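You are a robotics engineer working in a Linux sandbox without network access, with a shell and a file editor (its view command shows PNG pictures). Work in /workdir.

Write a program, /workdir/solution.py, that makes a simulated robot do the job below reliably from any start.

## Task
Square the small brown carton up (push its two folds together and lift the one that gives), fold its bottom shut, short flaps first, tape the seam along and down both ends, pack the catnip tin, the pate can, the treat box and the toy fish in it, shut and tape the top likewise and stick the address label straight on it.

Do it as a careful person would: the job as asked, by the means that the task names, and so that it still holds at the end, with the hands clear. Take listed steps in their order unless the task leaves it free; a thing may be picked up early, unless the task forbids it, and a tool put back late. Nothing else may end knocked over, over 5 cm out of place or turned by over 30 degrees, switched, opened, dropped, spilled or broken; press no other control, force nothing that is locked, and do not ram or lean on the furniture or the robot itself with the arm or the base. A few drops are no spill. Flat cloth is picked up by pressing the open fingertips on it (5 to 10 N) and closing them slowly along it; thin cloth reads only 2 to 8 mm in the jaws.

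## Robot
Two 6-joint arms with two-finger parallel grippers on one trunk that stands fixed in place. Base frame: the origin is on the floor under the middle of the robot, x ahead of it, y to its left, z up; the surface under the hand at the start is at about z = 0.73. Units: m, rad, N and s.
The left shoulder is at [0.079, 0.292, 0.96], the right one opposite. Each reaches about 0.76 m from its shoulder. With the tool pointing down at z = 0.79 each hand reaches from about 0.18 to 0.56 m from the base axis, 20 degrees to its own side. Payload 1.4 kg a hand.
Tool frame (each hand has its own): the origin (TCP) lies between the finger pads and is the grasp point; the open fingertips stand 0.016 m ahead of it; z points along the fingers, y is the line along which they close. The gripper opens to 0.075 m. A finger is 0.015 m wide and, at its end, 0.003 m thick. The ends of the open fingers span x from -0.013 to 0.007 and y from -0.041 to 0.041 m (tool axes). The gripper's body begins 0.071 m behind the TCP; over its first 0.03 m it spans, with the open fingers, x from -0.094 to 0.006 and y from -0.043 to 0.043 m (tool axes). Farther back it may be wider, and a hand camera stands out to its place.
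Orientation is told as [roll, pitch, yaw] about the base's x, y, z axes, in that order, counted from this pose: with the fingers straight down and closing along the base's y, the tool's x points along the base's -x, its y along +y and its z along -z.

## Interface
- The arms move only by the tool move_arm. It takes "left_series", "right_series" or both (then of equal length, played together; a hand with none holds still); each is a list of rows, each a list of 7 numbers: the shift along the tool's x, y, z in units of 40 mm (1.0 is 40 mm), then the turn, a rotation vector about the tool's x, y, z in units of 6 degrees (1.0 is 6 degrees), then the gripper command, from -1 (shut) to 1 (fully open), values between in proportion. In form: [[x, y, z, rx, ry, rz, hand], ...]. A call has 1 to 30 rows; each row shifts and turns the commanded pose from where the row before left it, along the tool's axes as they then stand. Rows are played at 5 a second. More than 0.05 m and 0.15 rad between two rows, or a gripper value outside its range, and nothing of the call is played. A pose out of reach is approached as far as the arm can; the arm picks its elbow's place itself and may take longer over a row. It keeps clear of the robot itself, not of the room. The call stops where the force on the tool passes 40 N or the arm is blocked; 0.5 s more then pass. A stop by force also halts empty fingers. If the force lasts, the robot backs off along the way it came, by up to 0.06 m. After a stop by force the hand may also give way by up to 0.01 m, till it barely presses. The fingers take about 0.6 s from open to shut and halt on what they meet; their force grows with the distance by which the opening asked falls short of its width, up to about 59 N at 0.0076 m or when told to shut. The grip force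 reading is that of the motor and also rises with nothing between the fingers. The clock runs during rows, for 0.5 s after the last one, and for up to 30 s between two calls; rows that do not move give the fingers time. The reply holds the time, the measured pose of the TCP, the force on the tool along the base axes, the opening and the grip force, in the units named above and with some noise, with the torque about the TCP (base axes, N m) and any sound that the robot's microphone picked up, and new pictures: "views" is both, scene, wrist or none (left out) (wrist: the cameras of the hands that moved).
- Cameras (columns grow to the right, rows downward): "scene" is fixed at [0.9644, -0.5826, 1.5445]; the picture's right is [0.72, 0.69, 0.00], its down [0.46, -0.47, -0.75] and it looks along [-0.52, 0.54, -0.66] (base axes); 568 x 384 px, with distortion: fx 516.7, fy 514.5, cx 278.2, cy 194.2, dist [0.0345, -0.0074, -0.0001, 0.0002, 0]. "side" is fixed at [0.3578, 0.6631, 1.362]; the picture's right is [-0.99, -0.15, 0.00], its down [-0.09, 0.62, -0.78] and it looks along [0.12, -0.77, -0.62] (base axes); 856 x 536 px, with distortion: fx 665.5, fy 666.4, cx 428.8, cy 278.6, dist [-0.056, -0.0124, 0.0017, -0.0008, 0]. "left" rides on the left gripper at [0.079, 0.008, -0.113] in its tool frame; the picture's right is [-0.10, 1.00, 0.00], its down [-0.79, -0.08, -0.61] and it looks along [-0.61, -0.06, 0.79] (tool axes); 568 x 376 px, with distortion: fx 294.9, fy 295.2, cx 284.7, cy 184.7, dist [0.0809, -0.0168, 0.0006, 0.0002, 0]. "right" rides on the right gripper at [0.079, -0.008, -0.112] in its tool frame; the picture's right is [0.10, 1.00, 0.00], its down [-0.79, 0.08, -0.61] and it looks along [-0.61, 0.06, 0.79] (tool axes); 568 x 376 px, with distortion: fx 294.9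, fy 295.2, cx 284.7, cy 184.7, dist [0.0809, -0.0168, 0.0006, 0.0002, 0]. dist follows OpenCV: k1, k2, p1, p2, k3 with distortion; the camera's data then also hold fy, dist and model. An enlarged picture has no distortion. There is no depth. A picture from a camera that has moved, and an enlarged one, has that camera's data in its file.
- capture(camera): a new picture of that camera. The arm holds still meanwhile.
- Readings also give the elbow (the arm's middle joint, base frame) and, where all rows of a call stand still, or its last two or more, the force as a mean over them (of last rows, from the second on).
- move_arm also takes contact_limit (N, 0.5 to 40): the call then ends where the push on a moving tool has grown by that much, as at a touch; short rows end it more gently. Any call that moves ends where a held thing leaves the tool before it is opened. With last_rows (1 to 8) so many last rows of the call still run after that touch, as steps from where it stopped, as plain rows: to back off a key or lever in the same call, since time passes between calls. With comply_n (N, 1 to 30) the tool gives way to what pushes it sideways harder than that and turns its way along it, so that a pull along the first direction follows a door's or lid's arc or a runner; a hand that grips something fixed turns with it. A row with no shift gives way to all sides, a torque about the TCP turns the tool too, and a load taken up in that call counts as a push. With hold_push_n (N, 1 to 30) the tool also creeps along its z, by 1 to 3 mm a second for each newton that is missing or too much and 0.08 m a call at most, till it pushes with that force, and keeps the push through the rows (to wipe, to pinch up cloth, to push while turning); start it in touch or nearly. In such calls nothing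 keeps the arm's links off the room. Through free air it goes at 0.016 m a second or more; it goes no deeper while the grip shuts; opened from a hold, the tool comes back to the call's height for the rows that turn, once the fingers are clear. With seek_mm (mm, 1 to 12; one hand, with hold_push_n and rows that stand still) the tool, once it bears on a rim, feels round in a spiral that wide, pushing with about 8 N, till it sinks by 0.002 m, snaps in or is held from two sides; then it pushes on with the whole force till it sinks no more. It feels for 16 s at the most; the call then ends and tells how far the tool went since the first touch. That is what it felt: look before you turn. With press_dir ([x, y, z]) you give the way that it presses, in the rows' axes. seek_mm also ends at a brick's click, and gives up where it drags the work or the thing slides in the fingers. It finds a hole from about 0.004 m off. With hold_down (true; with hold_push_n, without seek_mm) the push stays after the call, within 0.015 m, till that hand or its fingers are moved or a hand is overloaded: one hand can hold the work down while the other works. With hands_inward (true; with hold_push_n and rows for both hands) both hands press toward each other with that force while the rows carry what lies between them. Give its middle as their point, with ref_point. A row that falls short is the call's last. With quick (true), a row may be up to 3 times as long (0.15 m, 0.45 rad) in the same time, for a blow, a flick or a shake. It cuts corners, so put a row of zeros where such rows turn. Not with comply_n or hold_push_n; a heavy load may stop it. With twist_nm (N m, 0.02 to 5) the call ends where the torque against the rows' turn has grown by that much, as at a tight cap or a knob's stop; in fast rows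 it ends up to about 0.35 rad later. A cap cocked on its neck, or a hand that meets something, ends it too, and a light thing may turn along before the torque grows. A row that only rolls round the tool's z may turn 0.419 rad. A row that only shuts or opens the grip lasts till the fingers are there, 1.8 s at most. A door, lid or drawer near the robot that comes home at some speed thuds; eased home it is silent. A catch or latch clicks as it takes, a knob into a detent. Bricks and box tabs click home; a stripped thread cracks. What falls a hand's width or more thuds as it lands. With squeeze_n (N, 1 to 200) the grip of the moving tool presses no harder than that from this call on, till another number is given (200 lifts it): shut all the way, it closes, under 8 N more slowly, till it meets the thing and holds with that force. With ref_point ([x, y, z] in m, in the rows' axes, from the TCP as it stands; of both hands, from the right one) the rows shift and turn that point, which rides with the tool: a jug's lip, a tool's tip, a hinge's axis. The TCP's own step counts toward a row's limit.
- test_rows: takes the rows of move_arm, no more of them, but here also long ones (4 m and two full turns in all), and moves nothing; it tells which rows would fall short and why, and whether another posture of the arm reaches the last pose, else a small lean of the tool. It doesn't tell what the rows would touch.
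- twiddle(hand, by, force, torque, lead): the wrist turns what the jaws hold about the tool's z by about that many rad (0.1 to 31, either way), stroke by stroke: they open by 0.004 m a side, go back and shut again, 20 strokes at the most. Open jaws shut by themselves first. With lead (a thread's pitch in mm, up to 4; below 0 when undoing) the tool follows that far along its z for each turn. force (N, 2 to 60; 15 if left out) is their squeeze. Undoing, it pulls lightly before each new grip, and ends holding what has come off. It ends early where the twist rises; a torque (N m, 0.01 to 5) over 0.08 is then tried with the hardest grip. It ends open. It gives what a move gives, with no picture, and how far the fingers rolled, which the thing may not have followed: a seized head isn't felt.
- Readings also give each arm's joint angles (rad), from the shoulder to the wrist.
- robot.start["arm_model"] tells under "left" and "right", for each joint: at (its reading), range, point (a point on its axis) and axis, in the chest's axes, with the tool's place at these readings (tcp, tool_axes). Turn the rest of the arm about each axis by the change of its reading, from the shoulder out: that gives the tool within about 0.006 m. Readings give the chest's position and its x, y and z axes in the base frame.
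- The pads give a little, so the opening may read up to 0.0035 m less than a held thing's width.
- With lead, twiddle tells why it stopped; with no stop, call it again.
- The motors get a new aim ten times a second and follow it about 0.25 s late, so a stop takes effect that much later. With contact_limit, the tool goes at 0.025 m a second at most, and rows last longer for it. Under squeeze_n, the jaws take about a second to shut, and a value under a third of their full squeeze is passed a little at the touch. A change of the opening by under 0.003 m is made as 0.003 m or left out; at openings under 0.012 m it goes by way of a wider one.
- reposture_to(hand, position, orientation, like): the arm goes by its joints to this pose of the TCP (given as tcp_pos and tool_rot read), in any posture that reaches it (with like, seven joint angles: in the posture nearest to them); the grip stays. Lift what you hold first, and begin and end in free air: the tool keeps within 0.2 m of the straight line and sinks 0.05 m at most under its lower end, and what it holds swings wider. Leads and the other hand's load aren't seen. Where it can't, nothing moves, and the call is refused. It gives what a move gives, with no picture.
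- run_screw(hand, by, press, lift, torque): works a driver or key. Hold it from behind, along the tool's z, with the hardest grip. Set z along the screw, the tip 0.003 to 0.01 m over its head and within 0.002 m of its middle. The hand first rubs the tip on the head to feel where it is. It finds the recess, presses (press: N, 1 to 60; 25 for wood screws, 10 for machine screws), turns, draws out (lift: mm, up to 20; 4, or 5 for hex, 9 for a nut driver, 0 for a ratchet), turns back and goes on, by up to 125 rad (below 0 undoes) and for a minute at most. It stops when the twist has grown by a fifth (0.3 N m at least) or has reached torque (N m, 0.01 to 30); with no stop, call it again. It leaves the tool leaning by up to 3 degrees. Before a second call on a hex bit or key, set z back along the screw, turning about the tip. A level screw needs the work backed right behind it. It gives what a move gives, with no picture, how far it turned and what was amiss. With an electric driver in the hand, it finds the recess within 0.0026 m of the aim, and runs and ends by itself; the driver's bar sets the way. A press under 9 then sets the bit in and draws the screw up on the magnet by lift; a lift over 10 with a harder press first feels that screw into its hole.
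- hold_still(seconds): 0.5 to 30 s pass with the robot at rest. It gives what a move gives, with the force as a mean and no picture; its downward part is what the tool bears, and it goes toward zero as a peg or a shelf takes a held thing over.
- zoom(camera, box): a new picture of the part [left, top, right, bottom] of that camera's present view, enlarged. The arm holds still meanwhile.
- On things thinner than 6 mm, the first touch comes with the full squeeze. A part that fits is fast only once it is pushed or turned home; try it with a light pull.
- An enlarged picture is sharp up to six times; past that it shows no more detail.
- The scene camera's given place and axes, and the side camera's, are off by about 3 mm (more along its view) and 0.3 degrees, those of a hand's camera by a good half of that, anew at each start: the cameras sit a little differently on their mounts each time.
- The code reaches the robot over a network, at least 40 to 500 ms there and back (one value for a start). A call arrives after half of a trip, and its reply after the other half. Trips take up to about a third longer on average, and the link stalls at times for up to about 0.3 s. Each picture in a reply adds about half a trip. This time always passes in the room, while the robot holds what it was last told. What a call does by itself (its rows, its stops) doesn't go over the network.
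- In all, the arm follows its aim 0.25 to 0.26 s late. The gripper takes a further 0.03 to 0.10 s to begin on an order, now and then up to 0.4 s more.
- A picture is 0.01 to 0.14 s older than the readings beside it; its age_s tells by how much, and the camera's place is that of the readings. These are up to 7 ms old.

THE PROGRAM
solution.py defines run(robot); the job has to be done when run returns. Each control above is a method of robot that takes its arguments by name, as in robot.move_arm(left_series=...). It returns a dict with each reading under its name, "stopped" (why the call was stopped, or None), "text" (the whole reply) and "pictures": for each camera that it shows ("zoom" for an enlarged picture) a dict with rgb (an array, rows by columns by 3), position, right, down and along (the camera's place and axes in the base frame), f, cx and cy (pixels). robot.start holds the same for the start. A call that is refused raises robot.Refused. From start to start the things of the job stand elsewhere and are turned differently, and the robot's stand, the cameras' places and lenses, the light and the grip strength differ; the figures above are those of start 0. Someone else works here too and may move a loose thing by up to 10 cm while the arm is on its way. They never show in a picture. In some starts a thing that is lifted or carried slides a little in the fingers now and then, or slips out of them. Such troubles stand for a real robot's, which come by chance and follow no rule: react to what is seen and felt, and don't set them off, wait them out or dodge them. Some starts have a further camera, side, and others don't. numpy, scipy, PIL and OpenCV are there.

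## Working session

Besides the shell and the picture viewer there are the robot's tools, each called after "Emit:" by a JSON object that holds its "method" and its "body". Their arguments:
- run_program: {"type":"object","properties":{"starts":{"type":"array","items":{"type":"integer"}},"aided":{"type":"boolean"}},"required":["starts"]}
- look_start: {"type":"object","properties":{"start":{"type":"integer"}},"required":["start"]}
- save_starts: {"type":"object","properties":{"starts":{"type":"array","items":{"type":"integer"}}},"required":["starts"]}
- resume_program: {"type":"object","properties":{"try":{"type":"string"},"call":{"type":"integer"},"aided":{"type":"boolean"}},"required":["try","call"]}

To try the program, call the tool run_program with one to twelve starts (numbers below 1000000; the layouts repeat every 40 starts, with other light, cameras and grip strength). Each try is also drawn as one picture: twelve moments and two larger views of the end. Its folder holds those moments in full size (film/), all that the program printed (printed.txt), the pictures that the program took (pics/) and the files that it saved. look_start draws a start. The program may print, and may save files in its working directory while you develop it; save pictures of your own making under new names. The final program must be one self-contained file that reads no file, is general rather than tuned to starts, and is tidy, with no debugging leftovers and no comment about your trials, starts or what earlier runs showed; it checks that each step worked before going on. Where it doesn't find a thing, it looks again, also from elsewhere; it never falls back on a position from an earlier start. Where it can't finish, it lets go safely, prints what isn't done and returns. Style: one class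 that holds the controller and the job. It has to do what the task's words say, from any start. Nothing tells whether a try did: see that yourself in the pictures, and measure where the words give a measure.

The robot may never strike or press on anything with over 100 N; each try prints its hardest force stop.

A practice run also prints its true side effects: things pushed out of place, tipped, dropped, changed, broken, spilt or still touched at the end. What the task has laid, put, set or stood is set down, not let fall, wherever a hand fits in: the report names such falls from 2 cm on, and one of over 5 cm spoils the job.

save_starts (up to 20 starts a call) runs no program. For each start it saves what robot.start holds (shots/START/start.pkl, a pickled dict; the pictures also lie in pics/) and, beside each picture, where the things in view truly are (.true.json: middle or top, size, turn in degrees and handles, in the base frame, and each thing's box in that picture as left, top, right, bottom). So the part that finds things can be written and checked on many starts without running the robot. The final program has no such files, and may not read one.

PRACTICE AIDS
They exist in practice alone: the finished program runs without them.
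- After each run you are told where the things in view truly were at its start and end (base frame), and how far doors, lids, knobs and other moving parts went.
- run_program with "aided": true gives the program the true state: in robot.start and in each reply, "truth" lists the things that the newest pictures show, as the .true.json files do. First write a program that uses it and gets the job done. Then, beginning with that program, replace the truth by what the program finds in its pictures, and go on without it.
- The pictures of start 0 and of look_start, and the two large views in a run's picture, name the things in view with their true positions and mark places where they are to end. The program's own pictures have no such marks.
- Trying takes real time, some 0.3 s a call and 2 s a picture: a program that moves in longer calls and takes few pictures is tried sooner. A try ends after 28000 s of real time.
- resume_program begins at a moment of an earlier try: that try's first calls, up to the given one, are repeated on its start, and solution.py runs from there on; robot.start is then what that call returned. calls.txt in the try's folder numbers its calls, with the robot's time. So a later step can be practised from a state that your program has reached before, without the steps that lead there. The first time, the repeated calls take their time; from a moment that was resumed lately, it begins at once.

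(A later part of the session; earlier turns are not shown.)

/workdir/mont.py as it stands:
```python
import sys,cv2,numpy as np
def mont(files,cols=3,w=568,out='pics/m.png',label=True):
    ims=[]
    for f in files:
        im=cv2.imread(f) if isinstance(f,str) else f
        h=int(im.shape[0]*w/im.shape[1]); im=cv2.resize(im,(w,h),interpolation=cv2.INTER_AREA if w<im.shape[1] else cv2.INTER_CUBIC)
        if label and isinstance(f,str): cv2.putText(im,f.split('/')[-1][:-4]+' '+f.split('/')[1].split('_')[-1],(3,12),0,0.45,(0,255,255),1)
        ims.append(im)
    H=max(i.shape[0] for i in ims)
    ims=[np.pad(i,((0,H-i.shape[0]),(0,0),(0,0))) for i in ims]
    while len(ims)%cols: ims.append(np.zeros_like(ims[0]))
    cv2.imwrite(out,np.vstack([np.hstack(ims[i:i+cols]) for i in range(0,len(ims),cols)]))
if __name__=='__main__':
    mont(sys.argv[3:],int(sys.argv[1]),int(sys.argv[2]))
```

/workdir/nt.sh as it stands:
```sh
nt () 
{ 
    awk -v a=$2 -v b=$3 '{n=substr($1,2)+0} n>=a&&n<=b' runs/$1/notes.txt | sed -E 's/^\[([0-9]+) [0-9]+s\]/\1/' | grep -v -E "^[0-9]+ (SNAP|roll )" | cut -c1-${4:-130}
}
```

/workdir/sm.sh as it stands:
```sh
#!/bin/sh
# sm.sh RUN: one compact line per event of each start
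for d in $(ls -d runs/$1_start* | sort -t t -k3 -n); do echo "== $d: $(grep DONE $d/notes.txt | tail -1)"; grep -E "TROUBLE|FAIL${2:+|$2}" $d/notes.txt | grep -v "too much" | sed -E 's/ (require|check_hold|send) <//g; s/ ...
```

Emit:
{"method": "run_program", "body": {"starts": [105,76,77,78,120,86,88,92,93,94,96,98]}}

```text
start 105: the program ran to its end; ended at 2072 s after 800 calls; force stops 0; side effects: none; picture: runs/075_start105/film.png
truly, at the start (base frame, m): small brown carton middle [0.461, 0.224, 0.734], turned -107.0 degrees; catnip tin middle [0.287, -0.068, 0.75], turned -157.0 degrees; small brown carton inside top [0.418, 0.236, 0.81], turned -107.0 degrees; pate can middle [0.273, -0.222, 0.747], turned -114.0 degrees; treat box middle [0.38, -0.064, 0.748], turned 37.0 degrees; toy fish middle [0.362, -0.202, 0.743], turned 63.0 degrees; address label middle [0.484, -0.166, 0.807], turned -84.0 degrees; small brown carton back bottom flap middle [0.333, 0.105, 0.743], turned to 0.0 degrees (shut 90.0, open 0.0); small brown carton front bottom flap middle [0.376, 0.249, 0.734], turned to 0.0 degrees (shut 90.0, open 0.0); small brown carton right bottom flap middle [0.328, 0.075, 0.736], turned to -0.0 degrees (shut 90.0, open 0.0); small brown carton back wall middle [0.418, 0.08, 0.743], turned to 178.0 degrees (shut 90.0, open 0.0); small brown carton left bottom flap middle [0.388, 0.277, 0.74], turned to 0.0 degrees (shut 90.0, open 0.0); small brown carton right wall middle [0.409, 0.051, 0.736], turned to 2.0 degrees (shut 90.0, open 0.0); small brown carton left wall middle [0.469, 0.252, 0.74], turned to 2.0 degrees (shut 90.0, open 0.0); label feeder middle [0.509, -0.164, 0.769], turned -84.0 degrees; small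 brown carton back top flap middle [0.503, 0.055, 0.743], turned to 0.0 degrees (shut 90.0, open 0.0)
truly, at the end (base frame, m): small brown carton middle [0.444, -0.017, 0.784], turned -156.0 degrees; small brown carton inside top [0.413, 0.053, 0.74], turned -156.0 degrees; treat box middle [0.409, 0.094, 0.754], turned -67.0 degrees; address label middle [0.421, 0.024, 0.837], turned -67.0 degrees
truly, parts that move: small brown carton back bottom flap turns from 90 (shut) to 0 (open) degrees: 0 at the start, -16.9 to 90.6 on the way, 90 at the end; small brown carton front bottom flap turns from 90 (shut) to 0 (open) degrees: 0 at the start, -3.3 to 90.5 on the way, 90 at the end; small brown carton right bottom flap turns from 90 (shut) to 0 (open) degrees: -0 at the start, -0 to 156.8 on the way, 89.7 at the end; small brown carton back wall turns from 90 (shut) to 0 (open) degrees: 178 at the start, 45 to 178 on the way, 91 at the end; small brown carton left bottom flap turns from 90 (shut) to 0 (open) degrees: 0 at the start, 0 to 154.5 on the way, 89.7 at the end; small brown carton right wall turns from 90 (shut) to 0 (open) degrees: 2 at the start, 2 to 135 on the way, 89 at the end; small brown carton left wall turns from 90 (shut) to 0 (open) degrees: 2 at the start, 2 to 110.4 on the way, 89 at the end; small brown carton back top flap turns from 90 (shut) to 0 (open) degrees: 0 at the start, -61.6 to 90.5 on the way, 90.3 at the end

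start 76: the program ran to its end; ended at 1779 s after 776 calls; force stops 0; side effects: none; picture: runs/075_start76/film.png
truly, at the start (base frame, m): small brown carton middle [0.446, 0.186, 0.734], turned -101.0 degrees; catnip tin middle [0.594, 0.0, 0.75], turned 5.0 degrees; small brown carton inside top [0.402, 0.195, 0.81], turned -101.0 degrees; pate can middle [0.292, -0.195, 0.747], turned 173.0 degrees; treat box middle [0.381, -0.113, 0.748], turned -74.0 degrees; toy fish middle [0.408, -0.28, 0.743], turned 23.0 degrees; address label middle [0.566, -0.231, 0.807], turned -104.0 degrees; small brown carton left bottom flap middle [0.368, 0.232, 0.74], turned to 0.0 degrees (shut 90.0, open 0.0); small brown carton front bottom flap middle [0.358, 0.203, 0.734], turned to 0.0 degrees (shut 90.0, open 0.0); small brown carton left wall middle [0.451, 0.215, 0.74], turned to 2.0 degrees (shut 90.0, open 0.0); small brown carton back bottom flap middle [0.329, 0.056, 0.743], turned to 0.0 degrees (shut 90.0, open 0.0); small brown carton back wall middle [0.416, 0.039, 0.743], turned to 178.0 degrees (shut 90.0, open 0.0); small brown carton right bottom flap middle [0.327, 0.026, 0.736], turned to -0.0 degrees (shut 90.0, open 0.0); small brown carton right wall middle [0.41, 0.009, 0.736], turned to 2.0 degrees (shut 90.0, open 0.0); small brown carton left top flap middle [0.535, 0.199, 0.74], turned to 0.0 degrees (shut 90.0, open 0.0); small brown carton front top flap middle [0.533, 0.168, 0.734], turned to 0.0 degrees (shut 90.0, open 0.0)
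truly, at the end (base frame, m): small brown carton middle [0.444, -0.019, 0.784], turned -155.0 degrees; catnip tin middle [0.448, 0.032, 0.756], turned 10.0 degrees; small brown carton inside top [0.411, 0.051, 0.74], turned -155.0 degrees; pate can middle [0.402, 0.008, 0.754], turned -17.0 degrees; treat box middle [0.406, 0.086, 0.754], turned -64.0 degrees; toy fish middle [0.335, 0.055, 0.75], turned 26.0 degrees; address label middle [0.422, 0.019, 0.837], turned -65.0 degrees
truly, parts that move: small brown carton left bottom flap turns from 90 (shut) to 0 (open) degrees: 0 at the start, 0 to 154.2 on the way, 89.7 at the end; small brown carton front bottom flap turns from 90 (shut) to 0 (open) degrees: 0 at the start, -3.1 to 90.6 on the way, 90 at the end; small brown carton left wall turns from 90 (shut) to 0 (open) degrees: 2 at the start, 2 to 135 on the way, 89.9 at the end; small brown carton back bottom flap turns from 90 (shut) to 0 (open) degrees: 0 at the start, -13.4 to 90.6 on the way, 90 at the end; small brown carton back wall turns from 90 (shut) to 0 (open) degrees: 178 at the start, 45 to 178 on the way, 90.1 at the end; small brown carton right bottom flap turns from 90 (shut) to 0 (open) degrees: -0 at the start, -0 to 156.5 on the way, 89.7 at the end; small brown carton right wall turns from 90 (shut) to 0 (open) degrees: 2 at the start, 2 to 135 on the way, 89.9 at the end; small brown carton left top flap turns from 90 (shut) to 0 (open) degrees: 0 at the start, -62.3 to 155.7 on the way, 93.9 at the end

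start 77: the program ran to its end; ended at 1839 s after 762 calls; force stops 0; side effects: none; picture: runs/075_start77/film.png
truly, at the start (base frame, m): catnip tin middle [0.281, -0.084, 0.75], turned -37.0 degrees; small brown carton inside top [0.338, 0.188, 0.81], turned -74.0 degrees; pate can middle [0.329, -0.201, 0.747], turned -124.0 degrees; treat box middle [0.429, -0.113, 0.748], turned 131.0 degrees; toy fish middle [0.445, -0.222, 0.743], turned -8.0 degrees; address label middle [0.544, -0.173, 0.807], turned -98.0 degrees; small brown carton left wall middle [0.372, 0.23, 0.74], turned to 2.0 degrees (shut 90.0, open 0.0); small brown carton left bottom flap middle [0.291, 0.206, 0.74], turned to 0.0 degrees (shut 90.0, open 0.0); small brown carton front bottom flap middle [0.295, 0.176, 0.734], turned to 0.0 degrees (shut 90.0, open 0.0); small brown carton back wall middle [0.423, 0.057, 0.743], turned to 178.0 degrees (shut 90.0, open 0.0); small brown carton left top flap middle [0.454, 0.254, 0.74], turned to 0.0 degrees (shut 90.0, open 0.0); small brown carton back bottom flap middle [0.338, 0.032, 0.743], turned to 0.0 degrees (shut 90.0, open 0.0); small brown carton front top flap middle [0.466, 0.226, 0.734], turned to 0.0 degrees (shut 90.0, open 0.0); small brown carton right wall middle [0.432, 0.028, 0.736], turned to 2.0 degrees (shut 90.0, open 0.0); small brown carton right bottom flap middle [0.35, 0.004, 0.736], turned to -0.0 degrees (shut 90.0, open 0.0); small brown carton back top flap middle [0.508, 0.082, 0.743], turned to 0.0 degrees (shut 90.0, open 0.0)
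truly, at the end (base frame, m): small brown carton middle [0.444, -0.011, 0.784], turned -154.0 degrees; catnip tin middle [0.449, 0.039, 0.757], turned -77.0 degrees; pate can middle [0.402, 0.014, 0.754], turned 44.0 degrees; treat box middle [0.407, 0.096, 0.754], turned -64.0 degrees; toy fish middle [0.34, 0.061, 0.75], turned -154.0 degrees; address label middle [0.424, 0.03, 0.837], turned -65.0 degrees
truly, parts that move: small brown carton left wall turns from 90 (shut) to 0 (open) degrees: 2 at the start, 2 to 135 on the way, 89.7 at the end; small brown carton left bottom flap turns from 90 (shut) to 0 (open) degrees: 0 at the start, 0 to 155.9 on the way, 89.7 at the end; small brown carton front bottom flap turns from 90 (shut) to 0 (open) degrees: 0 at the start, -3.3 to 90.6 on the way, 90 at the end; small brown carton back wall turns from 90 (shut) to 0 (open) degrees: 178 at the start, 45 to 178 on the way, 90.3 at the end; small brown carton left top flap turns from 90 (shut) to 0 (open) degrees: 0 at the start, -61.5 to 155.2 on the way, 93.5 at the end; small brown carton back bottom flap turns from 90 (shut) to 0 (open) degrees: 0 at the start, -16.5 to 90.6 on the way, 90 at the end; small brown carton front top flap turns from 90 (shut) to 0 (open) degrees: 0 at the start, -59.8 to 90.6 on the way, 90.5 at the end; small brown carton right wall turns from 90 (shut) to 0 (open) degrees: 2 at the start, 2 to 135 on the way, 89.7 at the end

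start 78: the program ran to its end; ended at 1775 s after 773 calls; force stops 0; side effects: none; picture: runs/075_start78/film.png
truly, at the start (base frame, m): small brown carton middle [0.344, 0.217, 0.734], turned -84.0 degrees; catnip tin middle [0.279, -0.083, 0.75], turned 178.0 degrees; small brown carton inside top [0.3, 0.213, 0.81], turned -84.0 degrees; pate can middle [0.319, -0.204, 0.747], turned 64.0 degrees; treat box middle [0.536, 0.046, 0.748], turned -16.0 degrees; toy fish middle [0.395, -0.14, 0.743], turned -104.0 degrees; address label middle [0.524, -0.13, 0.807], turned -86.0 degrees; small brown carton left bottom flap middle [0.257, 0.239, 0.74], turned to 0.0 degrees (shut 90.0, open 0.0); small brown carton front bottom flap middle [0.256, 0.209, 0.734], turned to 0.0 degrees (shut 90.0, open 0.0); small brown carton left wall middle [0.341, 0.247, 0.74], turned to 2.0 degrees (shut 90.0, open 0.0); small brown carton back bottom flap middle [0.27, 0.059, 0.743], turned to 0.0 degrees (shut 90.0, open 0.0); small brown carton back wall middle [0.359, 0.068, 0.743], turned to 178.0 degrees (shut 90.0, open 0.0); small brown carton left top flap middle [0.426, 0.255, 0.74], turned to 0.0 degrees (shut 90.0, open 0.0); small brown carton front top flap middle [0.433, 0.226, 0.734], turned to 0.0 degrees (shut 90.0, open 0.0); small brown carton back top flap middle [0.447, 0.077, 0.743], turned to 0.0 degrees (shut 90.0, open 0.0); small brown carton right top flap middle [0.446, 0.046, 0.736], turned to -0.0 degrees (shut 90.0, open 0.0)
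truly, at the end (base frame, m): small brown carton middle [0.449, -0.012, 0.784], turned -147.0 degrees; pate can middle [0.405, 0.009, 0.753], turned -121.0 degrees; treat box middle [0.399, 0.091, 0.754], turned 124.0 degrees; address label middle [0.42, 0.026, 0.837], turned -58.0 degrees
truly, parts that move: small brown carton left bottom flap turns from 90 (shut) to 0 (open) degrees: 0 at the start, 0 to 157.3 on the way, 89.7 at the end; small brown carton front bottom flap turns from 90 (shut) to 0 (open) degrees: 0 at the start, -7.7 to 90.6 on the way, 90 at the end; small brown carton left wall turns from 90 (shut) to 0 (open) degrees: 2 at the start, 2 to 135 on the way, 89.3 at the end; small brown carton back bottom flap turns from 90 (shut) to 0 (open) degrees: 0 at the start, -16.4 to 90.6 on the way, 90 at the end; small brown carton back wall turns from 90 (shut) to 0 (open) degrees: 178 at the start, 45 to 178 on the way, 90.7 at the end; small brown carton left top flap turns from 90 (shut) to 0 (open) degrees: 0 at the start, -61.6 to 154.2 on the way, 93.2 at the end; small brown carton front top flap turns from 90 (shut) to 0 (open) degrees: 0 at the start, -60.1 to 90.6 on the way, 90.5 at the end; small brown carton back top flap turns from 90 (shut) to 0 (open) degrees: 0 at the start, -61.9 to 90.6 on the way, 90.4 at the end

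start 120: the program ran to its end; ended at 1869 s after 791 calls; force stops 0; side effects: none; picture: runs/075_start120/film.png
truly, at the start (base frame, m): small brown carton middle [0.46, 0.14, 0.734], turned -90.0 degrees; catnip tin middle [0.368, -0.196, 0.75], turned 91.0 degrees; small brown carton inside top [0.415, 0.14, 0.81], turned -90.0 degrees; pate can middle [0.418, -0.288, 0.747], turned -147.0 degrees; treat box middle [0.448, -0.195, 0.748], turned -87.0 degrees; toy fish middle [0.657, -0.101, 0.743], turned -46.0 degrees; address label middle [0.59, -0.24, 0.807], turned -90.0 degrees; small brown carton left bottom flap middle [0.375, 0.17, 0.74], turned to 0.0 degrees (shut 90.0, open 0.0); small brown carton front bottom flap middle [0.371, 0.14, 0.734], turned to 0.0 degrees (shut 90.0, open 0.0); small brown carton left wall middle [0.46, 0.17, 0.74], turned to 2.0 degrees (shut 90.0, open 0.0); small brown carton back bottom flap middle [0.371, -0.01, 0.743], turned to 0.0 degrees (shut 90.0, open 0.0); small brown carton right bottom flap middle [0.375, -0.04, 0.736], turned to -0.0 degrees (shut 90.0, open 0.0); small brown carton back wall middle [0.46, -0.01, 0.743], turned to 178.0 degrees (shut 90.0, open 0.0); small brown carton left top flap middle [0.545, 0.17, 0.74], turned to 0.0 degrees (shut 90.0, open 0.0); small brown carton front top flap middle [0.549, 0.14, 0.734], turned to 0.0 degrees (shut 90.0, open 0.0); small brown carton right wall middle [0.46, -0.04, 0.736], turned to 2.0 degrees (shut 90.0, open 0.0)
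truly, at the end (base frame, m): small brown carton middle [0.454, -0.017, 0.784], turned -155.0 degrees; catnip tin middle [0.458, 0.033, 0.756], turned 73.0 degrees; small brown carton inside top [0.422, 0.053, 0.74], turned -155.0 degrees; pate can middle [0.411, 0.009, 0.754], turned 25.0 degrees; treat box middle [0.423, 0.094, 0.754], turned 114.0 degrees; toy fish middle [0.35, 0.059, 0.75], turned 24.0 degrees; address label middle [0.431, 0.022, 0.837], turned -64.0 degrees
truly, parts that move: small brown carton left bottom flap turns from 90 (shut) to 0 (open) degrees: 0 at the start, 0 to 156.8 on the way, 89.7 at the end; small brown carton front bottom flap turns from 90 (shut) to 0 (open) degrees: 0 at the start, -3.7 to 90.6 on the way, 90 at the end; small brown carton left wall turns from 90 (shut) to 0 (open) degrees: 2 at the start, 2 to 133 on the way, 89.2 at the end; small brown carton back bottom flap turns from 90 (shut) to 0 (open) degrees: 0 at the start, -15.2 to 90.5 on the way, 90 at the end; small brown carton right bottom flap turns from 90 (shut) to 0 (open) degrees: -0 at the start, -0 to 156.3 on the way, 89.7 at the end; small brown carton back wall turns from 90 (shut) to 0 (open) degrees: 178 at the start, 47 to 178 on the way, 90.8 at the end; small brown carton left top flap turns from 90 (shut) to 0 (open) degrees: 0 at the start, -61.4 to 156.8 on the way, 94.9 at the end; small brown carton front top flap turns from 90 (shut) to 0 (open) degrees: 0 at the start, -59.6 to 90.6 on the way, 90.6 at the end

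start 86: the program ran to its end; ended at 1933 s after 807 calls; force stops 0; side effects: none; picture: runs/075_start86/film.png
truly, at the start (base frame, m): small brown carton middle [0.488, 0.244, 0.734], turned -74.0 degrees; catnip tin middle [0.493, -0.072, 0.75], turned -105.0 degrees; small brown carton inside top [0.445, 0.232, 0.81], turned -74.0 degrees; pate can middle [0.446, -0.17, 0.747], turned 119.0 degrees; treat box middle [0.574, -0.107, 0.748], turned -1.0 degrees; toy fish middle [0.556, -0.197, 0.743], turned 142.0 degrees; address label middle [0.67, -0.085, 0.807], turned -76.0 degrees; small brown carton left bottom flap middle [0.398, 0.25, 0.74], turned to 0.0 degrees (shut 90.0, open 0.0); small brown carton front bottom flap middle [0.403, 0.22, 0.734], turned to 0.0 degrees (shut 90.0, open 0.0); small brown carton back bottom flap middle [0.444, 0.076, 0.743], turned to 0.0 degrees (shut 90.0, open 0.0); small brown carton left wall middle [0.48, 0.273, 0.74], turned to 2.0 degrees (shut 90.0, open 0.0); small brown carton back wall middle [0.529, 0.1, 0.743], turned to 178.0 degrees (shut 90.0, open 0.0); small brown carton right wall middle [0.537, 0.071, 0.736], turned to 2.0 degrees (shut 90.0, open 0.0); small brown carton left top flap middle [0.562, 0.296, 0.74], turned to 0.0 degrees (shut 90.0, open 0.0); small brown carton front top flap middle [0.574, 0.269, 0.734], turned to 0.0 degrees (shut 90.0, open 0.0); small brown carton back top flap middle [0.615, 0.124, 0.743], turned to 0.0 degrees (shut 90.0, open 0.0)
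truly, at the end (base frame, m): small brown carton middle [0.489, -0.019, 0.784], turned -156.0 degrees; catnip tin middle [0.497, 0.034, 0.757], turned 104.0 degrees; small brown carton inside top [0.459, 0.051, 0.74], turned -156.0 degrees; treat box middle [0.454, 0.087, 0.754], turned 114.0 degrees; toy fish middle [0.385, 0.058, 0.75], turned -157.0 degrees; address label middle [0.468, 0.028, 0.837], turned -65.0 degrees
truly, parts that move: small brown carton left bottom flap turns from 90 (shut) to 0 (open) degrees: 0 at the start, 0 to 154.8 on the way, 89.7 at the end; small brown carton front bottom flap turns from 90 (shut) to 0 (open) degrees: 0 at the start, 0 to 90.6 on the way, 90 at the end; small brown carton back bottom flap turns from 90 (shut) to 0 (open) degrees: 0 at the start, -15.1 to 90.5 on the way, 90 at the end; small brown carton left wall turns from 90 (shut) to 0 (open) degrees: 2 at the start, 2 to 135 on the way, 89.9 at the end; small brown carton back wall turns from 90 (shut) to 0 (open) degrees: 178 at the start, 45 to 178 on the way, 90.1 at the end; small brown carton right wall turns from 90 (shut) to 0 (open) degrees: 2 at the start, 2 to 135 on the way, 89.9 at the end; small brown carton left top flap turns from 90 (shut) to 0 (open) degrees: 0 at the start, -61.8 to 154.6 on the way, 93.4 at the end; small brown carton front top flap turns from 90 (shut) to 0 (open) degrees: 0 at the start, -60.5 to 90.5 on the way, 90.5 at the end

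start 88: the program ran to its end; ended at 1872 s after 853 calls; force stops 0; side effects: none; picture: runs/075_start88/film.png
truly, at the start (base frame, m): small brown carton middle [0.447, 0.085, 0.734], turned -76.0 degrees; catnip tin middle [0.478, -0.223, 0.75], turned -92.0 degrees; small brown carton inside top [0.404, 0.073, 0.81], turned -76.0 degrees; pate can middle [0.352, -0.28, 0.747], turned -25.0 degrees; treat box middle [0.719, -0.037, 0.748], turned -165.0 degrees; toy fish middle [0.551, -0.28, 0.743], turned 120.0 degrees; address label middle [0.644, -0.272, 0.807], turned -98.0 degrees; small brown carton back bottom flap middle [0.399, -0.083, 0.743], turned to 0.0 degrees (shut 90.0, open 0.0); small brown carton left bottom flap middle [0.357, 0.093, 0.74], turned to 0.0 degrees (shut 90.0, open 0.0); small brown carton front bottom flap middle [0.361, 0.062, 0.734], turned to 0.0 degrees (shut 90.0, open 0.0); small brown carton back wall middle [0.485, -0.061, 0.743], turned to 178.0 degrees (shut 90.0, open 0.0); small brown carton left wall middle [0.44, 0.114, 0.74], turned to 2.0 degrees (shut 90.0, open 0.0); small brown carton right top flap middle [0.574, -0.069, 0.736], turned to -0.0 degrees (shut 90.0, open 0.0); small brown carton back top flap middle [0.571, -0.039, 0.743], turned to 0.0 degrees (shut 90.0, open 0.0); small brown carton left top flap middle [0.522, 0.135, 0.74], turned to 0.0 degrees (shut 90.0, open 0.0); small brown carton front top flap middle [0.533, 0.107, 0.734], turned to 0.0 degrees (shut 90.0, open 0.0)
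truly, at the end (base frame, m): small brown carton middle [0.443, -0.019, 0.784], turned -156.0 degrees; catnip tin middle [0.444, 0.029, 0.756], turned -128.0 degrees; pate can middle [0.397, 0.007, 0.754], turned 141.0 degrees; treat box middle [0.407, 0.089, 0.754], turned 115.0 degrees; toy fish middle [0.339, 0.058, 0.75], turned -155.0 degrees; address label middle [0.398, 0.081, 0.837], turned -65.0 degrees
truly, parts that move: small brown carton back bottom flap turns from 90 (shut) to 0 (open) degrees: 0 at the start, -16.9 to 90.6 on the way, 90 at the end; small brown carton left bottom flap turns from 90 (shut) to 0 (open) degrees: 0 at the start, 0 to 155.8 on the way, 89.7 at the end; small brown carton front bottom flap turns from 90 (shut) to 0 (open) degrees: 0 at the start, -3.6 to 90.5 on the way, 90 at the end; small brown carton back wall turns from 90 (shut) to 0 (open) degrees: 178 at the start, 45 to 178 on the way, 91.1 at the end; small brown carton left wall turns from 90 (shut) to 0 (open) degrees: 2 at the start, 2 to 135 on the way, 88.9 at the end; small brown carton right top flap turns from 90 (shut) to 0 (open) degrees: -0 at the start, -61.3 to 152.7 on the way, 91.9 at the end; small brown carton back top flap turns from 90 (shut) to 0 (open) degrees: 0 at the start, -61.5 to 90.5 on the way, 90.3 at the end; small brown carton left top flap turns from 90 (shut) to 0 (open) degrees: 0 at the start, -61.9 to 153.8 on the way, 92.6 at the end

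start 92: the program ran to its end; ended at 1418 s after 476 calls; force stops 0; side effects: none; picture: runs/075_start92/film.png
truly, at the start (base frame, m): small brown carton middle [0.447, 0.195, 0.734], turned -74.0 degrees; catnip tin middle [0.365, -0.11, 0.75], turned -66.0 degrees; small brown carton inside top [0.404, 0.183, 0.81], turned -74.0 degrees; pate can middle [0.395, -0.232, 0.747], turned -44.0 degrees; treat box middle [0.522, -0.13, 0.748], turned -167.0 degrees; toy fish middle [0.527, -0.244, 0.743], turned 27.0 degrees; address label middle [0.623, -0.12, 0.807], turned -98.0 degrees; small brown carton left bottom flap middle [0.357, 0.201, 0.74], turned to 0.0 degrees (shut 90.0, open 0.0); small brown carton front bottom flap middle [0.361, 0.171, 0.734], turned to 0.0 degrees (shut 90.0, open 0.0); small brown carton left wall middle [0.438, 0.224, 0.74], turned to 2.0 degrees (shut 90.0, open 0.0); small brown carton back bottom flap middle [0.402, 0.027, 0.743], turned to 0.0 degrees (shut 90.0, open 0.0); small brown carton back wall middle [0.488, 0.051, 0.743], turned to 178.0 degrees (shut 90.0, open 0.0); small brown carton right bottom flap middle [0.414, -0.001, 0.736], turned to -0.0 degrees (shut 90.0, open 0.0); small brown carton left top flap middle [0.52, 0.247, 0.74], turned to 0.0 degrees (shut 90.0, open 0.0); small brown carton front top flap middle [0.532, 0.219, 0.734], turned to 0.0 degrees (shut 90.0, open 0.0); small brown carton right wall middle [0.496, 0.022, 0.736], turned to 2.0 degrees (shut 90.0, open 0.0)
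truly, at the end (base frame, m): small brown carton middle [0.378, 0.098, 0.858], turned -159.0 degrees; catnip tin middle [0.385, -0.364, 0.748], turned -65.0 degrees; small brown carton inside top [0.406, 0.026, 0.903], turned -159.0 degrees; pate can middle [0.382, -0.457, 0.745], turned -45.0 degrees; treat box middle [0.502, -0.458, 0.746], turned -166.0 degrees; toy fish middle [0.385, -0.542, 0.741], turned -3.0 degrees; address label middle [0.623, -0.12, 0.807], turned -98.0 degrees; small brown carton front bottom flap middle [0.388, 0.072, 0.936], turned to 45.1 degrees (shut 90.0, open 0.0); small brown carton left bottom flap middle [0.469, 0.051, 0.902], turned to 94.2 degrees (shut 90.0, open 0.0); small brown carton left wall middle [0.504, 0.064, 0.858], turned to 88.9 degrees (shut 90.0, open 0.0); red tape gun middle [0.481, 0.177, 0.759], turned 152.0 degrees; small brown carton back bottom flap middle [0.42, -0.019, 0.932], turned to 52.6 degrees (shut 90.0, open 0.0); small brown carton right bottom flap middle [0.341, 0.0, 0.902], turned to 94.9 degrees (shut 90.0, open 0.0); small brown carton front top flap middle [0.378, 0.098, 0.77], turned to -1.3 degrees (shut 90.0, open 0.0); small brown carton left top flap middle [0.504, 0.064, 0.774], turned to 0.2 degrees (shut 90.0, open 0.0)
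truly, parts that move: small brown carton left bottom flap turns from 90 (shut) to 0 (open) degrees: 0 at the start, 0 to 156.3 on the way, 94.2 at the end; small brown carton front bottom flap turns from 90 (shut) to 0 (open) degrees: 0 at the start, -3.9 to 90.5 on the way, 45.1 at the end; small brown carton left wall turns from 90 (shut) to 0 (open) degrees: 2 at the start, 2 to 135 on the way, 88.9 at the end; small brown carton back bottom flap turns from 90 (shut) to 0 (open) degrees: 0 at the start, -17 to 90.4 on the way, 52.6 at the end; small brown carton back wall turns from 90 (shut) to 0 (open) degrees: 178 at the start, 45 to 178 on the way, 91.1 at the end; small brown carton right bottom flap turns from 90 (shut) to 0 (open) degrees: -0 at the start, -0 to 157.5 on the way, 94.9 at the end; small brown carton left top flap turns from 90 (shut) to 0 (open) degrees: 0 at the start, 0 to 0.2 on the way, 0.2 at the end; small brown carton front top flap turns from 90 (shut) to 0 (open) degrees: 0 at the start, -5.7 to 2.5 on the way, -1.3 at the end

start 93: the program ran to its end; ended at 194 s after 65 calls; force stops 0; side effects: none; picture: runs/075_start93/film.png
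truly, at the start (base frame, m): small brown carton middle [0.51, 0.09, 0.734], turned -90.0 degrees; catnip tin middle [0.368, -0.232, 0.75], turned -73.0 degrees; small brown carton inside top [0.465, 0.09, 0.81], turned -90.0 degrees; pate can middle [0.368, -0.329, 0.747], turned -166.0 degrees; treat box middle [0.455, -0.261, 0.748], turned -74.0 degrees; toy fish middle [0.528, -0.366, 0.743], turned 50.0 degrees; address label middle [0.64, -0.29, 0.807], turned -90.0 degrees; small brown carton front bottom flap middle [0.421, 0.09, 0.734], turned to 0.0 degrees (shut 90.0, open 0.0); small brown carton left bottom flap middle [0.425, 0.12, 0.74], turned to 0.0 degrees (shut 90.0, open 0.0); small brown carton back bottom flap middle [0.421, -0.06, 0.743], turned to 0.0 degrees (shut 90.0, open 0.0); small brown carton right bottom flap middle [0.425, -0.09, 0.736], turned to -0.0 degrees (shut 90.0, open 0.0); small brown carton left wall middle [0.51, 0.12, 0.74], turned to 2.0 degrees (shut 90.0, open 0.0); small brown carton back wall middle [0.51, -0.06, 0.743], turned to 178.0 degrees (shut 90.0, open 0.0); small brown carton right wall middle [0.51, -0.09, 0.736], turned to 2.0 degrees (shut 90.0, open 0.0); small brown carton left top flap middle [0.595, 0.12, 0.74], turned to 0.0 degrees (shut 90.0, open 0.0); small brown carton front top flap middle [0.599, 0.09, 0.734], turned to 0.0 degrees (shut 90.0, open 0.0)
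truly, at the end (base frame, m): small brown carton middle [0.51, 0.09, 0.734], turned -90.0 degrees; catnip tin middle [0.368, -0.232, 0.75], turned -73.0 degrees; small brown carton inside top [0.465, 0.09, 0.81], turned -90.0 degrees; pate can middle [0.368, -0.329, 0.747], turned -166.0 degrees; treat box middle [0.455, -0.261, 0.748], turned -74.0 degrees; toy fish middle [0.528, -0.366, 0.743], turned 50.0 degrees; address label middle [0.64, -0.29, 0.807], turned -90.0 degrees; small brown carton left top flap middle [0.595, 0.12, 0.74], turned to 0.0 degrees (shut 90.0, open 0.0); small brown carton front top flap middle [0.599, 0.09, 0.734], turned to 0.0 degrees (shut 90.0, open 0.0); small brown carton left wall middle [0.51, 0.12, 0.74], turned to 2.0 degrees (shut 90.0, open 0.0); small brown carton back top flap middle [0.599, -0.06, 0.743], turned to 0.0 degrees (shut 90.0, open 0.0); small brown carton back wall middle [0.51, -0.06, 0.743], turned to 178.0 degrees (shut 90.0, open 0.0); small brown carton right top flap middle [0.595, -0.09, 0.736], turned to -0.0 degrees (shut 90.0, open 0.0); small brown carton left bottom flap middle [0.425, 0.12, 0.74], turned to 0.0 degrees (shut 90.0, open 0.0); carton leaflet middle [0.859, 0.03, 0.865], turned -90.0 degrees; small brown carton front bottom flap middle [0.421, 0.09, 0.734], turned to 0.0 degrees (shut 90.0, open 0.0)
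truly, parts that move: small brown carton front bottom flap turns from 90 (shut) to 0 (open) degrees: 0 at the start, 0 to 0 on the way, 0 at the end; small brown carton left bottom flap turns from 90 (shut) to 0 (open) degrees: 0 at the start, 0 to 0 on the way, 0 at the end; small brown carton back bottom flap turns from 90 (shut) to 0 (open) degrees: 0 at the start, 0 to 0 on the way, 0 at the end; small brown carton right bottom flap turns from 90 (shut) to 0 (open) degrees: -0 at the start, -0 to -0 on the way, -0 at the end; small brown carton left wall turns from 90 (shut) to 0 (open) degrees: 2 at the start, 2 to 2 on the way, 2 at the end; small brown carton back wall turns from 90 (shut) to 0 (open) degrees: 178 at the start, 178 to 178 on the way, 178 at the end; small brown carton right wall turns from 90 (shut) to 0 (open) degrees: 2 at the start, 2 to 2 on the way, 2 at the end; small brown carton left top flap turns from 90 (shut) to 0 (open) degrees: 0 at the start, 0 to 0 on the way, 0 at the end

start 94: the program ran to its end; ended at 1800 s after 738 calls; force stops 0; side effects: none; picture: runs/075_start94/film.png
truly, at the start (base frame, m): small brown carton middle [0.439, 0.073, 0.734], turned -112.0 degrees; catnip tin middle [0.268, -0.289, 0.75], turned -109.0 degrees; small brown carton inside top [0.398, 0.089, 0.81], turned -112.0 degrees; pate can middle [0.27, -0.375, 0.747], turned -157.0 degrees; treat box middle [0.349, -0.229, 0.748], turned -23.0 degrees; toy fish middle [0.414, -0.374, 0.743], turned 33.0 degrees; address label middle [0.552, -0.34, 0.807], turned -120.0 degrees; small brown carton back bottom flap middle [0.302, -0.034, 0.743], turned to 0.0 degrees (shut 90.0, open 0.0); small brown carton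 right bottom flap middle [0.294, -0.063, 0.736], turned to -0.0 degrees (shut 90.0, open 0.0); small brown carton front bottom flap middle [0.357, 0.106, 0.734], turned to 0.0 degrees (shut 90.0, open 0.0); small brown carton back wall middle [0.384, -0.067, 0.743], turned to 178.0 degrees (shut 90.0, open 0.0); small brown carton left bottom flap middle [0.371, 0.132, 0.74], turned to 0.0 degrees (shut 90.0, open 0.0); small brown carton right wall middle [0.373, -0.095, 0.736], turned to 2.0 degrees (shut 90.0, open 0.0); small brown carton left wall middle [0.45, 0.101, 0.74], turned to 2.0 degrees (shut 90.0, open 0.0); small brown carton right top flap middle [0.452, -0.126, 0.736], turned to -0.0 degrees (shut 90.0, open 0.0); small brown carton back top flap middle [0.467, -0.099, 0.743], turned to 0.0 degrees (shut 90.0, open 0.0)
truly, at the end (base frame, m): small brown carton middle [0.442, -0.017, 0.784], turned -156.0 degrees; catnip tin middle [0.445, 0.032, 0.756], turned -142.0 degrees; small brown carton inside top [0.41, 0.053, 0.74], turned -156.0 degrees; pate can middle [0.397, 0.011, 0.754], turned -34.0 degrees; treat box middle [0.403, 0.088, 0.754], turned -69.0 degrees; toy fish middle [0.334, 0.057, 0.75], turned 25.0 degrees; address label middle [0.394, 0.078, 0.837], turned -65.0 degrees
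truly, parts that move: small brown carton back bottom flap turns from 90 (shut) to 0 (open) degrees: 0 at the start, -17 to 90.5 on the way, 90 at the end; small brown carton right bottom flap turns from 90 (shut) to 0 (open) degrees: -0 at the start, -0 to 155.1 on the way, 89.7 at the end; small brown carton front bottom flap turns from 90 (shut) to 0 (open) degrees: 0 at the start, -5.4 to 90.6 on the way, 90 at the end; small brown carton back wall turns from 90 (shut) to 0 (open) degrees: 178 at the start, 45.2 to 178 on the way, 90.9 at the end; small brown carton left bottom flap turns from 90 (shut) to 0 (open) degrees: 0 at the start, 0 to 156.7 on the way, 89.7 at the end; small brown carton right wall turns from 90 (shut) to 0 (open) degrees: 2 at the start, 2 to 89.2 on the way, 89.1 at the end; small brown carton left wall turns from 90 (shut) to 0 (open) degrees: 2 at the start, 2 to 134.8 on the way, 89.1 at the end; small brown carton right top flap turns from 90 (shut) to 0 (open) degrees: -0 at the start, -60.5 to 155.5 on the way, 94 at the end

start 96: the program ran to its end; ended at 1787 s after 792 calls; force stops 0; side effects: none; picture: runs/075_start96/film.png
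truly, at the start (base frame, m): small brown carton middle [0.437, 0.204, 0.734], turned -83.0 degrees; catnip tin middle [0.315, -0.108, 0.75], turned -179.0 degrees; small brown carton inside top [0.393, 0.199, 0.81], turned -83.0 degrees; pate can middle [0.387, -0.122, 0.747], turned -76.0 degrees; treat box middle [0.493, -0.12, 0.748], turned -170.0 degrees; toy fish middle [0.417, -0.216, 0.743], turned -131.0 degrees; address label middle [0.624, -0.155, 0.807], turned -126.0 degrees; small brown carton front bottom flap middle [0.349, 0.194, 0.734], turned to 0.0 degrees (shut 90.0, open 0.0); small brown carton left bottom flap middle [0.349, 0.224, 0.74], turned to 0.0 degrees (shut 90.0, open 0.0); small brown carton back bottom flap middle [0.367, 0.045, 0.743], turned to 0.0 degrees (shut 90.0, open 0.0); small brown carton right bottom flap middle [0.374, 0.015, 0.736], turned to -0.0 degrees (shut 90.0, open 0.0); small brown carton left wall middle [0.434, 0.234, 0.74], turned to 2.0 degrees (shut 90.0, open 0.0); small brown carton back wall middle [0.455, 0.055, 0.743], turned to 178.0 degrees (shut 90.0, open 0.0); small brown carton right wall middle [0.459, 0.025, 0.736], turned to 2.0 degrees (shut 90.0, open 0.0); small brown carton left top flap middle [0.518, 0.244, 0.74], turned to 0.0 degrees (shut 90.0, open 0.0); small brown carton front top flap middle [0.526, 0.215, 0.734], turned to 0.0 degrees (shut 90.0, open 0.0)
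truly, at the end (base frame, m): small brown carton middle [0.451, -0.017, 0.784], turned -157.0 degrees; catnip tin middle [0.454, 0.033, 0.756], turned 166.0 degrees; pate can middle [0.407, 0.01, 0.754], turned 74.0 degrees; toy fish middle [0.348, 0.057, 0.75], turned -156.0 degrees; address label middle [0.426, 0.026, 0.837], turned -64.0 degrees
truly, parts that move: small brown carton front bottom flap turns from 90 (shut) to 0 (open) degrees: 0 at the start, 0 to 90.5 on the way, 90 at the end; small brown carton left bottom flap turns from 90 (shut) to 0 (open) degrees: 0 at the start, 0 to 155.8 on the way, 89.7 at the end; small brown carton back bottom flap turns from 90 (shut) to 0 (open) degrees: 0 at the start, -15.8 to 90.5 on the way, 90 at the end; small brown carton right bottom flap turns from 90 (shut) to 0 (open) degrees: -0 at the start, -0 to 157 on the way, 89.7 at the end; small brown carton left wall turns from 90 (shut) to 0 (open) degrees: 2 at the start, 2 to 135 on the way, 88.6 at the end; small brown carton back wall turns from 90 (shut) to 0 (open) degrees: 178 at the start, 45 to 178 on the way, 91.4 at the end; small brown carton right wall turns from 90 (shut) to 0 (open) degrees: 2 at the start, 2 to 135 on the way, 88.6 at the end; small brown carton left top flap turns from 90 (shut) to 0 (open) degrees: 0 at the start, -62.3 to 155.9 on the way, 94 at the end

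start 98: the program ran to its end; ended at 2047 s after 755 calls; force stops 1, the hardest at 40 N; side effects: none; picture: runs/075_start98/film.png
truly, at the start (base frame, m): small brown carton middle [0.515, 0.071, 0.734], turned -121.0 degrees; catnip tin middle [0.269, -0.251, 0.75], turned -81.0 degrees; small brown carton inside top [0.477, 0.095, 0.81], turned -121.0 degrees; pate can middle [0.377, -0.385, 0.747], turned 113.0 degrees; treat box middle [0.419, -0.216, 0.748], turned -70.0 degrees; toy fish middle [0.597, -0.151, 0.743], turned 67.0 degrees; address label middle [0.518, -0.365, 0.807], turned -58.0 degrees; small brown carton back bottom flap middle [0.361, -0.01, 0.743], turned to 0.0 degrees (shut 90.0, open 0.0); small brown carton back wall middle [0.437, -0.057, 0.743], turned to 178.0 degrees (shut 90.0, open 0.0); small brown carton front bottom flap middle [0.439, 0.118, 0.734], turned to 0.0 degrees (shut 90.0, open 0.0); small brown carton right wall middle [0.421, -0.082, 0.736], turned to 2.0 degrees (shut 90.0, open 0.0); small brown carton left bottom flap middle [0.458, 0.141, 0.74], turned to 0.0 degrees (shut 90.0, open 0.0); small brown carton left wall middle [0.53, 0.097, 0.74], turned to 2.0 degrees (shut 90.0, open 0.0); small brown carton back top flap middle [0.512, -0.103, 0.743], turned to 0.0 degrees (shut 90.0, open 0.0); small brown carton right top flap middle [0.493, -0.127, 0.736], turned to -0.0 degrees (shut 90.0, open 0.0); red tape gun middle [0.414, 0.295, 0.761], turned 6.0 degrees
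truly, at the end (base frame, m): small brown carton middle [0.45, -0.015, 0.784], turned -155.0 degrees; catnip tin middle [0.458, 0.035, 0.757], turned -93.0 degrees; small brown carton inside top [0.418, 0.055, 0.74], turned -155.0 degrees; pate can middle [0.411, 0.014, 0.753], turned -100.0 degrees; treat box middle [0.411, 0.092, 0.754], turned -67.0 degrees; toy fish middle [0.342, 0.061, 0.75], turned 27.0 degrees; address label middle [0.426, 0.023, 0.837], turned -65.0 degrees
truly, parts that move: small brown carton back bottom flap turns from 90 (shut) to 0 (open) degrees: 0 at the start, -12.5 to 90.4 on the way, 90 at the end; small brown carton back wall turns from 90 (shut) to 0 (open) degrees: 178 at the start, 45 to 178 on the way, 92.4 at the end; small brown carton front bottom flap turns from 90 (shut) to 0 (open) degrees: 0 at the start, -1.5 to 90.4 on the way, 90 at the end; small brown carton right wall turns from 90 (shut) to 0 (open) degrees: 2 at the start, 2 to 89.4 on the way, 87.6 at the end; small brown carton left bottom flap turns from 90 (shut) to 0 (open) degrees: 0 at the start, -0.9 to 154.4 on the way, 89.7 at the end; small brown carton left wall turns from 90 (shut) to 0 (open) degrees: 2 at the start, 2 to 135 on the way, 87.6 at the end; small brown carton back top flap turns from 90 (shut) to 0 (open) degrees: 0 at the start, -61.1 to 90.4 on the way, 90.3 at the end; small brown carton right top flap turns from 90 (shut) to 0 (open) degrees: -0 at the start, -60.6 to 155.1 on the way, 94 at the end
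```

```bash
cd /workdir; sh sm.sh 075 '' 150 | sed -E 's/ real [0-9]+ cpu [0-9]+//; s#runs/075_##'; . ./nt.sh; nt 075_start93 0 70 150 | head -40
```

```text
== start76: [774 1778s] DONE stick_label
71 the treat box is not where it was pick_up < set_aside
== start77: [760 1838s] DONE stick_label
== start78: [771 1774s] DONE stick_label
== start86: [805 1932s] DONE stick_label
69 the catnip tin is not in the hand travel < reach < put_down < set_aside
== start88: [851 1871s] DONE stick_label
705 the tape gun is not where it was pick_up < take_gun < raise_gun < tape_seam
== start92: [275 617s] DONE fold_long_flaps
307 the tape gun is not in the hand travel < reach < raise_gun < tape_seam
330 the tape gun is nowhere to be seen find < attempt < find < back_off
357 the tape gun is nowhere to be seen find < attempt < find < see < attempt < see < pick_up < take_gun < carry
380 the tape gun is nowhere to be seen find < attempt < find < see < attempt < see < pick_up < take_gun < carry
403 the tape gun is nowhere to be seen find < attempt < find < see < attempt < see < pick_up < take_gun < carry
426 the tape gun is nowhere to be seen find < attempt < find < see < attempt < see < pick_up < take_gun < carry
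449 the tape gun is nowhere to be seen find < attempt < find < see < attempt < see < pick_up < take_gun < carry
472 the tape gun is nowhere to be seen find < attempt < find < see < attempt < see < pick_up < take_gun < carry
== start93: 
61 FAIL find < find < survey < attempt < survey RuntimeError: the treat box is nowhere to be seen
== start94: [736 1799s] DONE stick_label
== start96: [790 1787s] DONE stick_label
== start98: [753 2046s] DONE stick_label
== start105: [798 2070s] DONE stick_label
99 the treat box is not where it was pick_up < set_aside
== start120: [789 1869s] DONE stick_label
79 the treat box is not in the hand travel < reach < put_down < set_aside
42 calibration left 12 [  3.   1.   3.  33. -23.  23.   9.  -0.   0.   5. -14.   3.  -3.  -2.   0. -37.] [-0.004 -0.002  0.   ] [0.7 0.8 0.5 0.5 0.7 0
42 calibration right 12 [  3.  -1.  -2.  31. -37. -57.   5.   4.   0.  -1. -12.   5.  -3.  -2.   0.   5.] [-0.004 -0.002  0.   ] [0.8 0.4 0.8 0.4 0.4 
42 mat 0.33 0.372
42 see instruction card 0.78 [0.756 0.026] 0 
42 see label feeder 0.77 [ 0.661 -0.296] 0 
42 see tape gun 0.8 [0.442 0.268] 2 
42 see catnip tin 0.71 [ 0.363 -0.237] 0 
42 see pate can 0.68 [ 0.363 -0.334] 0 
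42 see treat box 0.39 [ 0.45  -0.266] 16 
45 stance 0.06
45 stance 0.09
45 stance 0.16
45 see treat box 0.14 [0.731 0.017] 121 EDGE
47 stance 0.21
47 stance 0.33
47 stance 0.32
47 see treat box 0.31 [0.567 0.286] 1 EDGE
50 stance 0.09
50 stance 0.19
50 stance 0.2
50 see treat box 0.18 [ 0.79  -0.153] 54 EDGE
52 stance 0.0
52 stance 0.0
52 stance 0.0
52 see treat box 0.0 [ 0.258 -0.776] -65 
54 stance 0.06
54 stance 0.06
54 stance 0.05
54 see treat box 0.06 [ 0.682 -0.566] 69 
56 stance 0.09
56 stance 0.25
56 stance 0.31
56 see treat box 0.29 [ 0.661 -0.28 ] 134 EDGE
58 stance 0.31
58 stance 0.29
58 stance 0.3
58 see treat box 0.31 [0.591 0.324] -16 
61 stance 0.24
61 stance 0.29
61 stance 0.29
```

```bash
cd /workdir && cat w/pd.py | cut -c1-240; cat w/g6.py | cut -c1-240; cat r; . ./nt.sh; nt 075_start92 296 312 170; ls runs/075_start92/s*trouble* | head -3; python3 mont.py 3 568 $(ls runs/075_start92/s*trouble* | head -1) runs/075_start93/w_right_{3,6,9,12}.jpg runs/075_start93/w_left_6.jpg
```

```text
from lib import *
import os
def packer(r):
    s=Packer.__new__(Packer); s.__dict__.update(pickle.loads(pickle.dumps(r['state']))); s.solids={}; s.note=lambda *a:None
    if r['kind']=='survey': s.things=dict(load('runs/%s/ck_1.pkl'%r['run'])['things'])
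    for n,T in list(s.things.items()): s.remember(n,T)
    return s
def runs(*n): return [d.split('/')[-1] for k in n for d in sorted(glob.glob('runs/%s_start*'%k))]
def cases(run,kinds='survey see find carton'):
    for r in records(run,kinds):
        for n,T in r.get('truth',{}).items():
            if r['kind'] in('see','find') and n!=r['arg']: continue
            f=carton_looks(*T) if n==CARTON else posed(T,looks_of(n))
            if n==CARTON and T[0][2,3]>.87: continue
            P=best_views(r['pics'],f,4) if r['kind']!='find' else r['pics'][-1:]
            if r['kind']=='find' and len(r['pics'])>1: continue
            yield r,n,T,f,P
"""true and false scores of things"""
from w.pd import *
import sys,multiprocessing as mp
def one(run):
    out=[]
    for r in records(run,KINDS):
        s=packer(r)
        for n,T in r.get('truth',{}).items():
            if n==CARTON or r['kind']!='survey' and n!=r['arg'] or NAMES and n.split()[-1] not in NAMES: continue
            if r['kind']=='find' and len(r['pics'])>2: continue
            P=r['pics']; f=looks_of(n); sc=s.screens(n); pts=probes(posed(T,f),.01)[0]
            vis=max((in_view(p,pts)&~covered(p['pose'][:3,3],pts,sc)).mean() for p in P)
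            a,A=locate(P,f,[T@level(.004,-.003,0,.05)],.012,.25*(n not in ROUND),sc); e=apart(A,T)
            taken=[r['truth'].get(o,s.things[o])[:3,3] for o in ROUND if o!=n]+[T[:3,3]]
            yaws=SQUARE*np.arange({TIN:1,CAN:1,BOX:2}.get(n,4)); h=MAT+GUN_HEIGHT*(n==GUN)
            if r['kind']=='see': b,B=locate(P,f,[shifted(T,.05*heading(k)) for k in range(6)],.012,.25*(n not in ROUND),sc,taken)
            else: b,B=locate(P,f,s.tiles(*((vec(s.front+.25,s.side-.35),.55) if r['kind']=='survey' else (T[:3,3],.3)),h,yaws),.05,SQUARE/2*(n not in ROUND),sc,taken)
            out.append((r['kind'],n,a,b,vis,e[0],e[1]*(n not in ROUND),run[9:]+'@%d'%r['n']))
    return out
KINDS=sys.argv[2]; NAMES=sys.argv[3:]
with mp.Pool(2) as P: O=sum(P.map(one,runs(*sys.argv[1].split()),1),[])
for k in sorted({o[:2] for o in O}):
    L=[o for o in O if o[:2]==k]; V=[o for o in L if o[4]>.35]
    print(k[0],k[1].split()[-1],len(V),'true',' '.join('%.2f(%s v%.1f)'%(o[2],o[7],o[4]) for o in sorted(V,key=lambda o:o[2])[:3]),'med %.2f'%np.median([o[2] for o in V]),'| false',' '.join('%.2f(%s)'%(o[3],o[7]) for o in sorted(L,key=lambd
#!/bin/sh
cd /workdir; PYTHONPATH=/workdir:$PYTHONPATH exec python3 "$@"
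297 see tape gun 0.73 [0.35  0.555] -74 
305 travel left room -0.0042
306 TEXT heard: thud | stopped in row 28 (left hand): the held thing left the tool; the commanded pose is now the measured one
307 TROUBLE the tape gun is not in the hand check_hold < send < send < travel < reach < raise_gun < tape_seam < achieve
runs/075_start92/s0308_trouble_side.jpg
runs/075_start92/s0331_trouble_side.jpg
runs/075_start92/s0358_trouble_side.jpg
```

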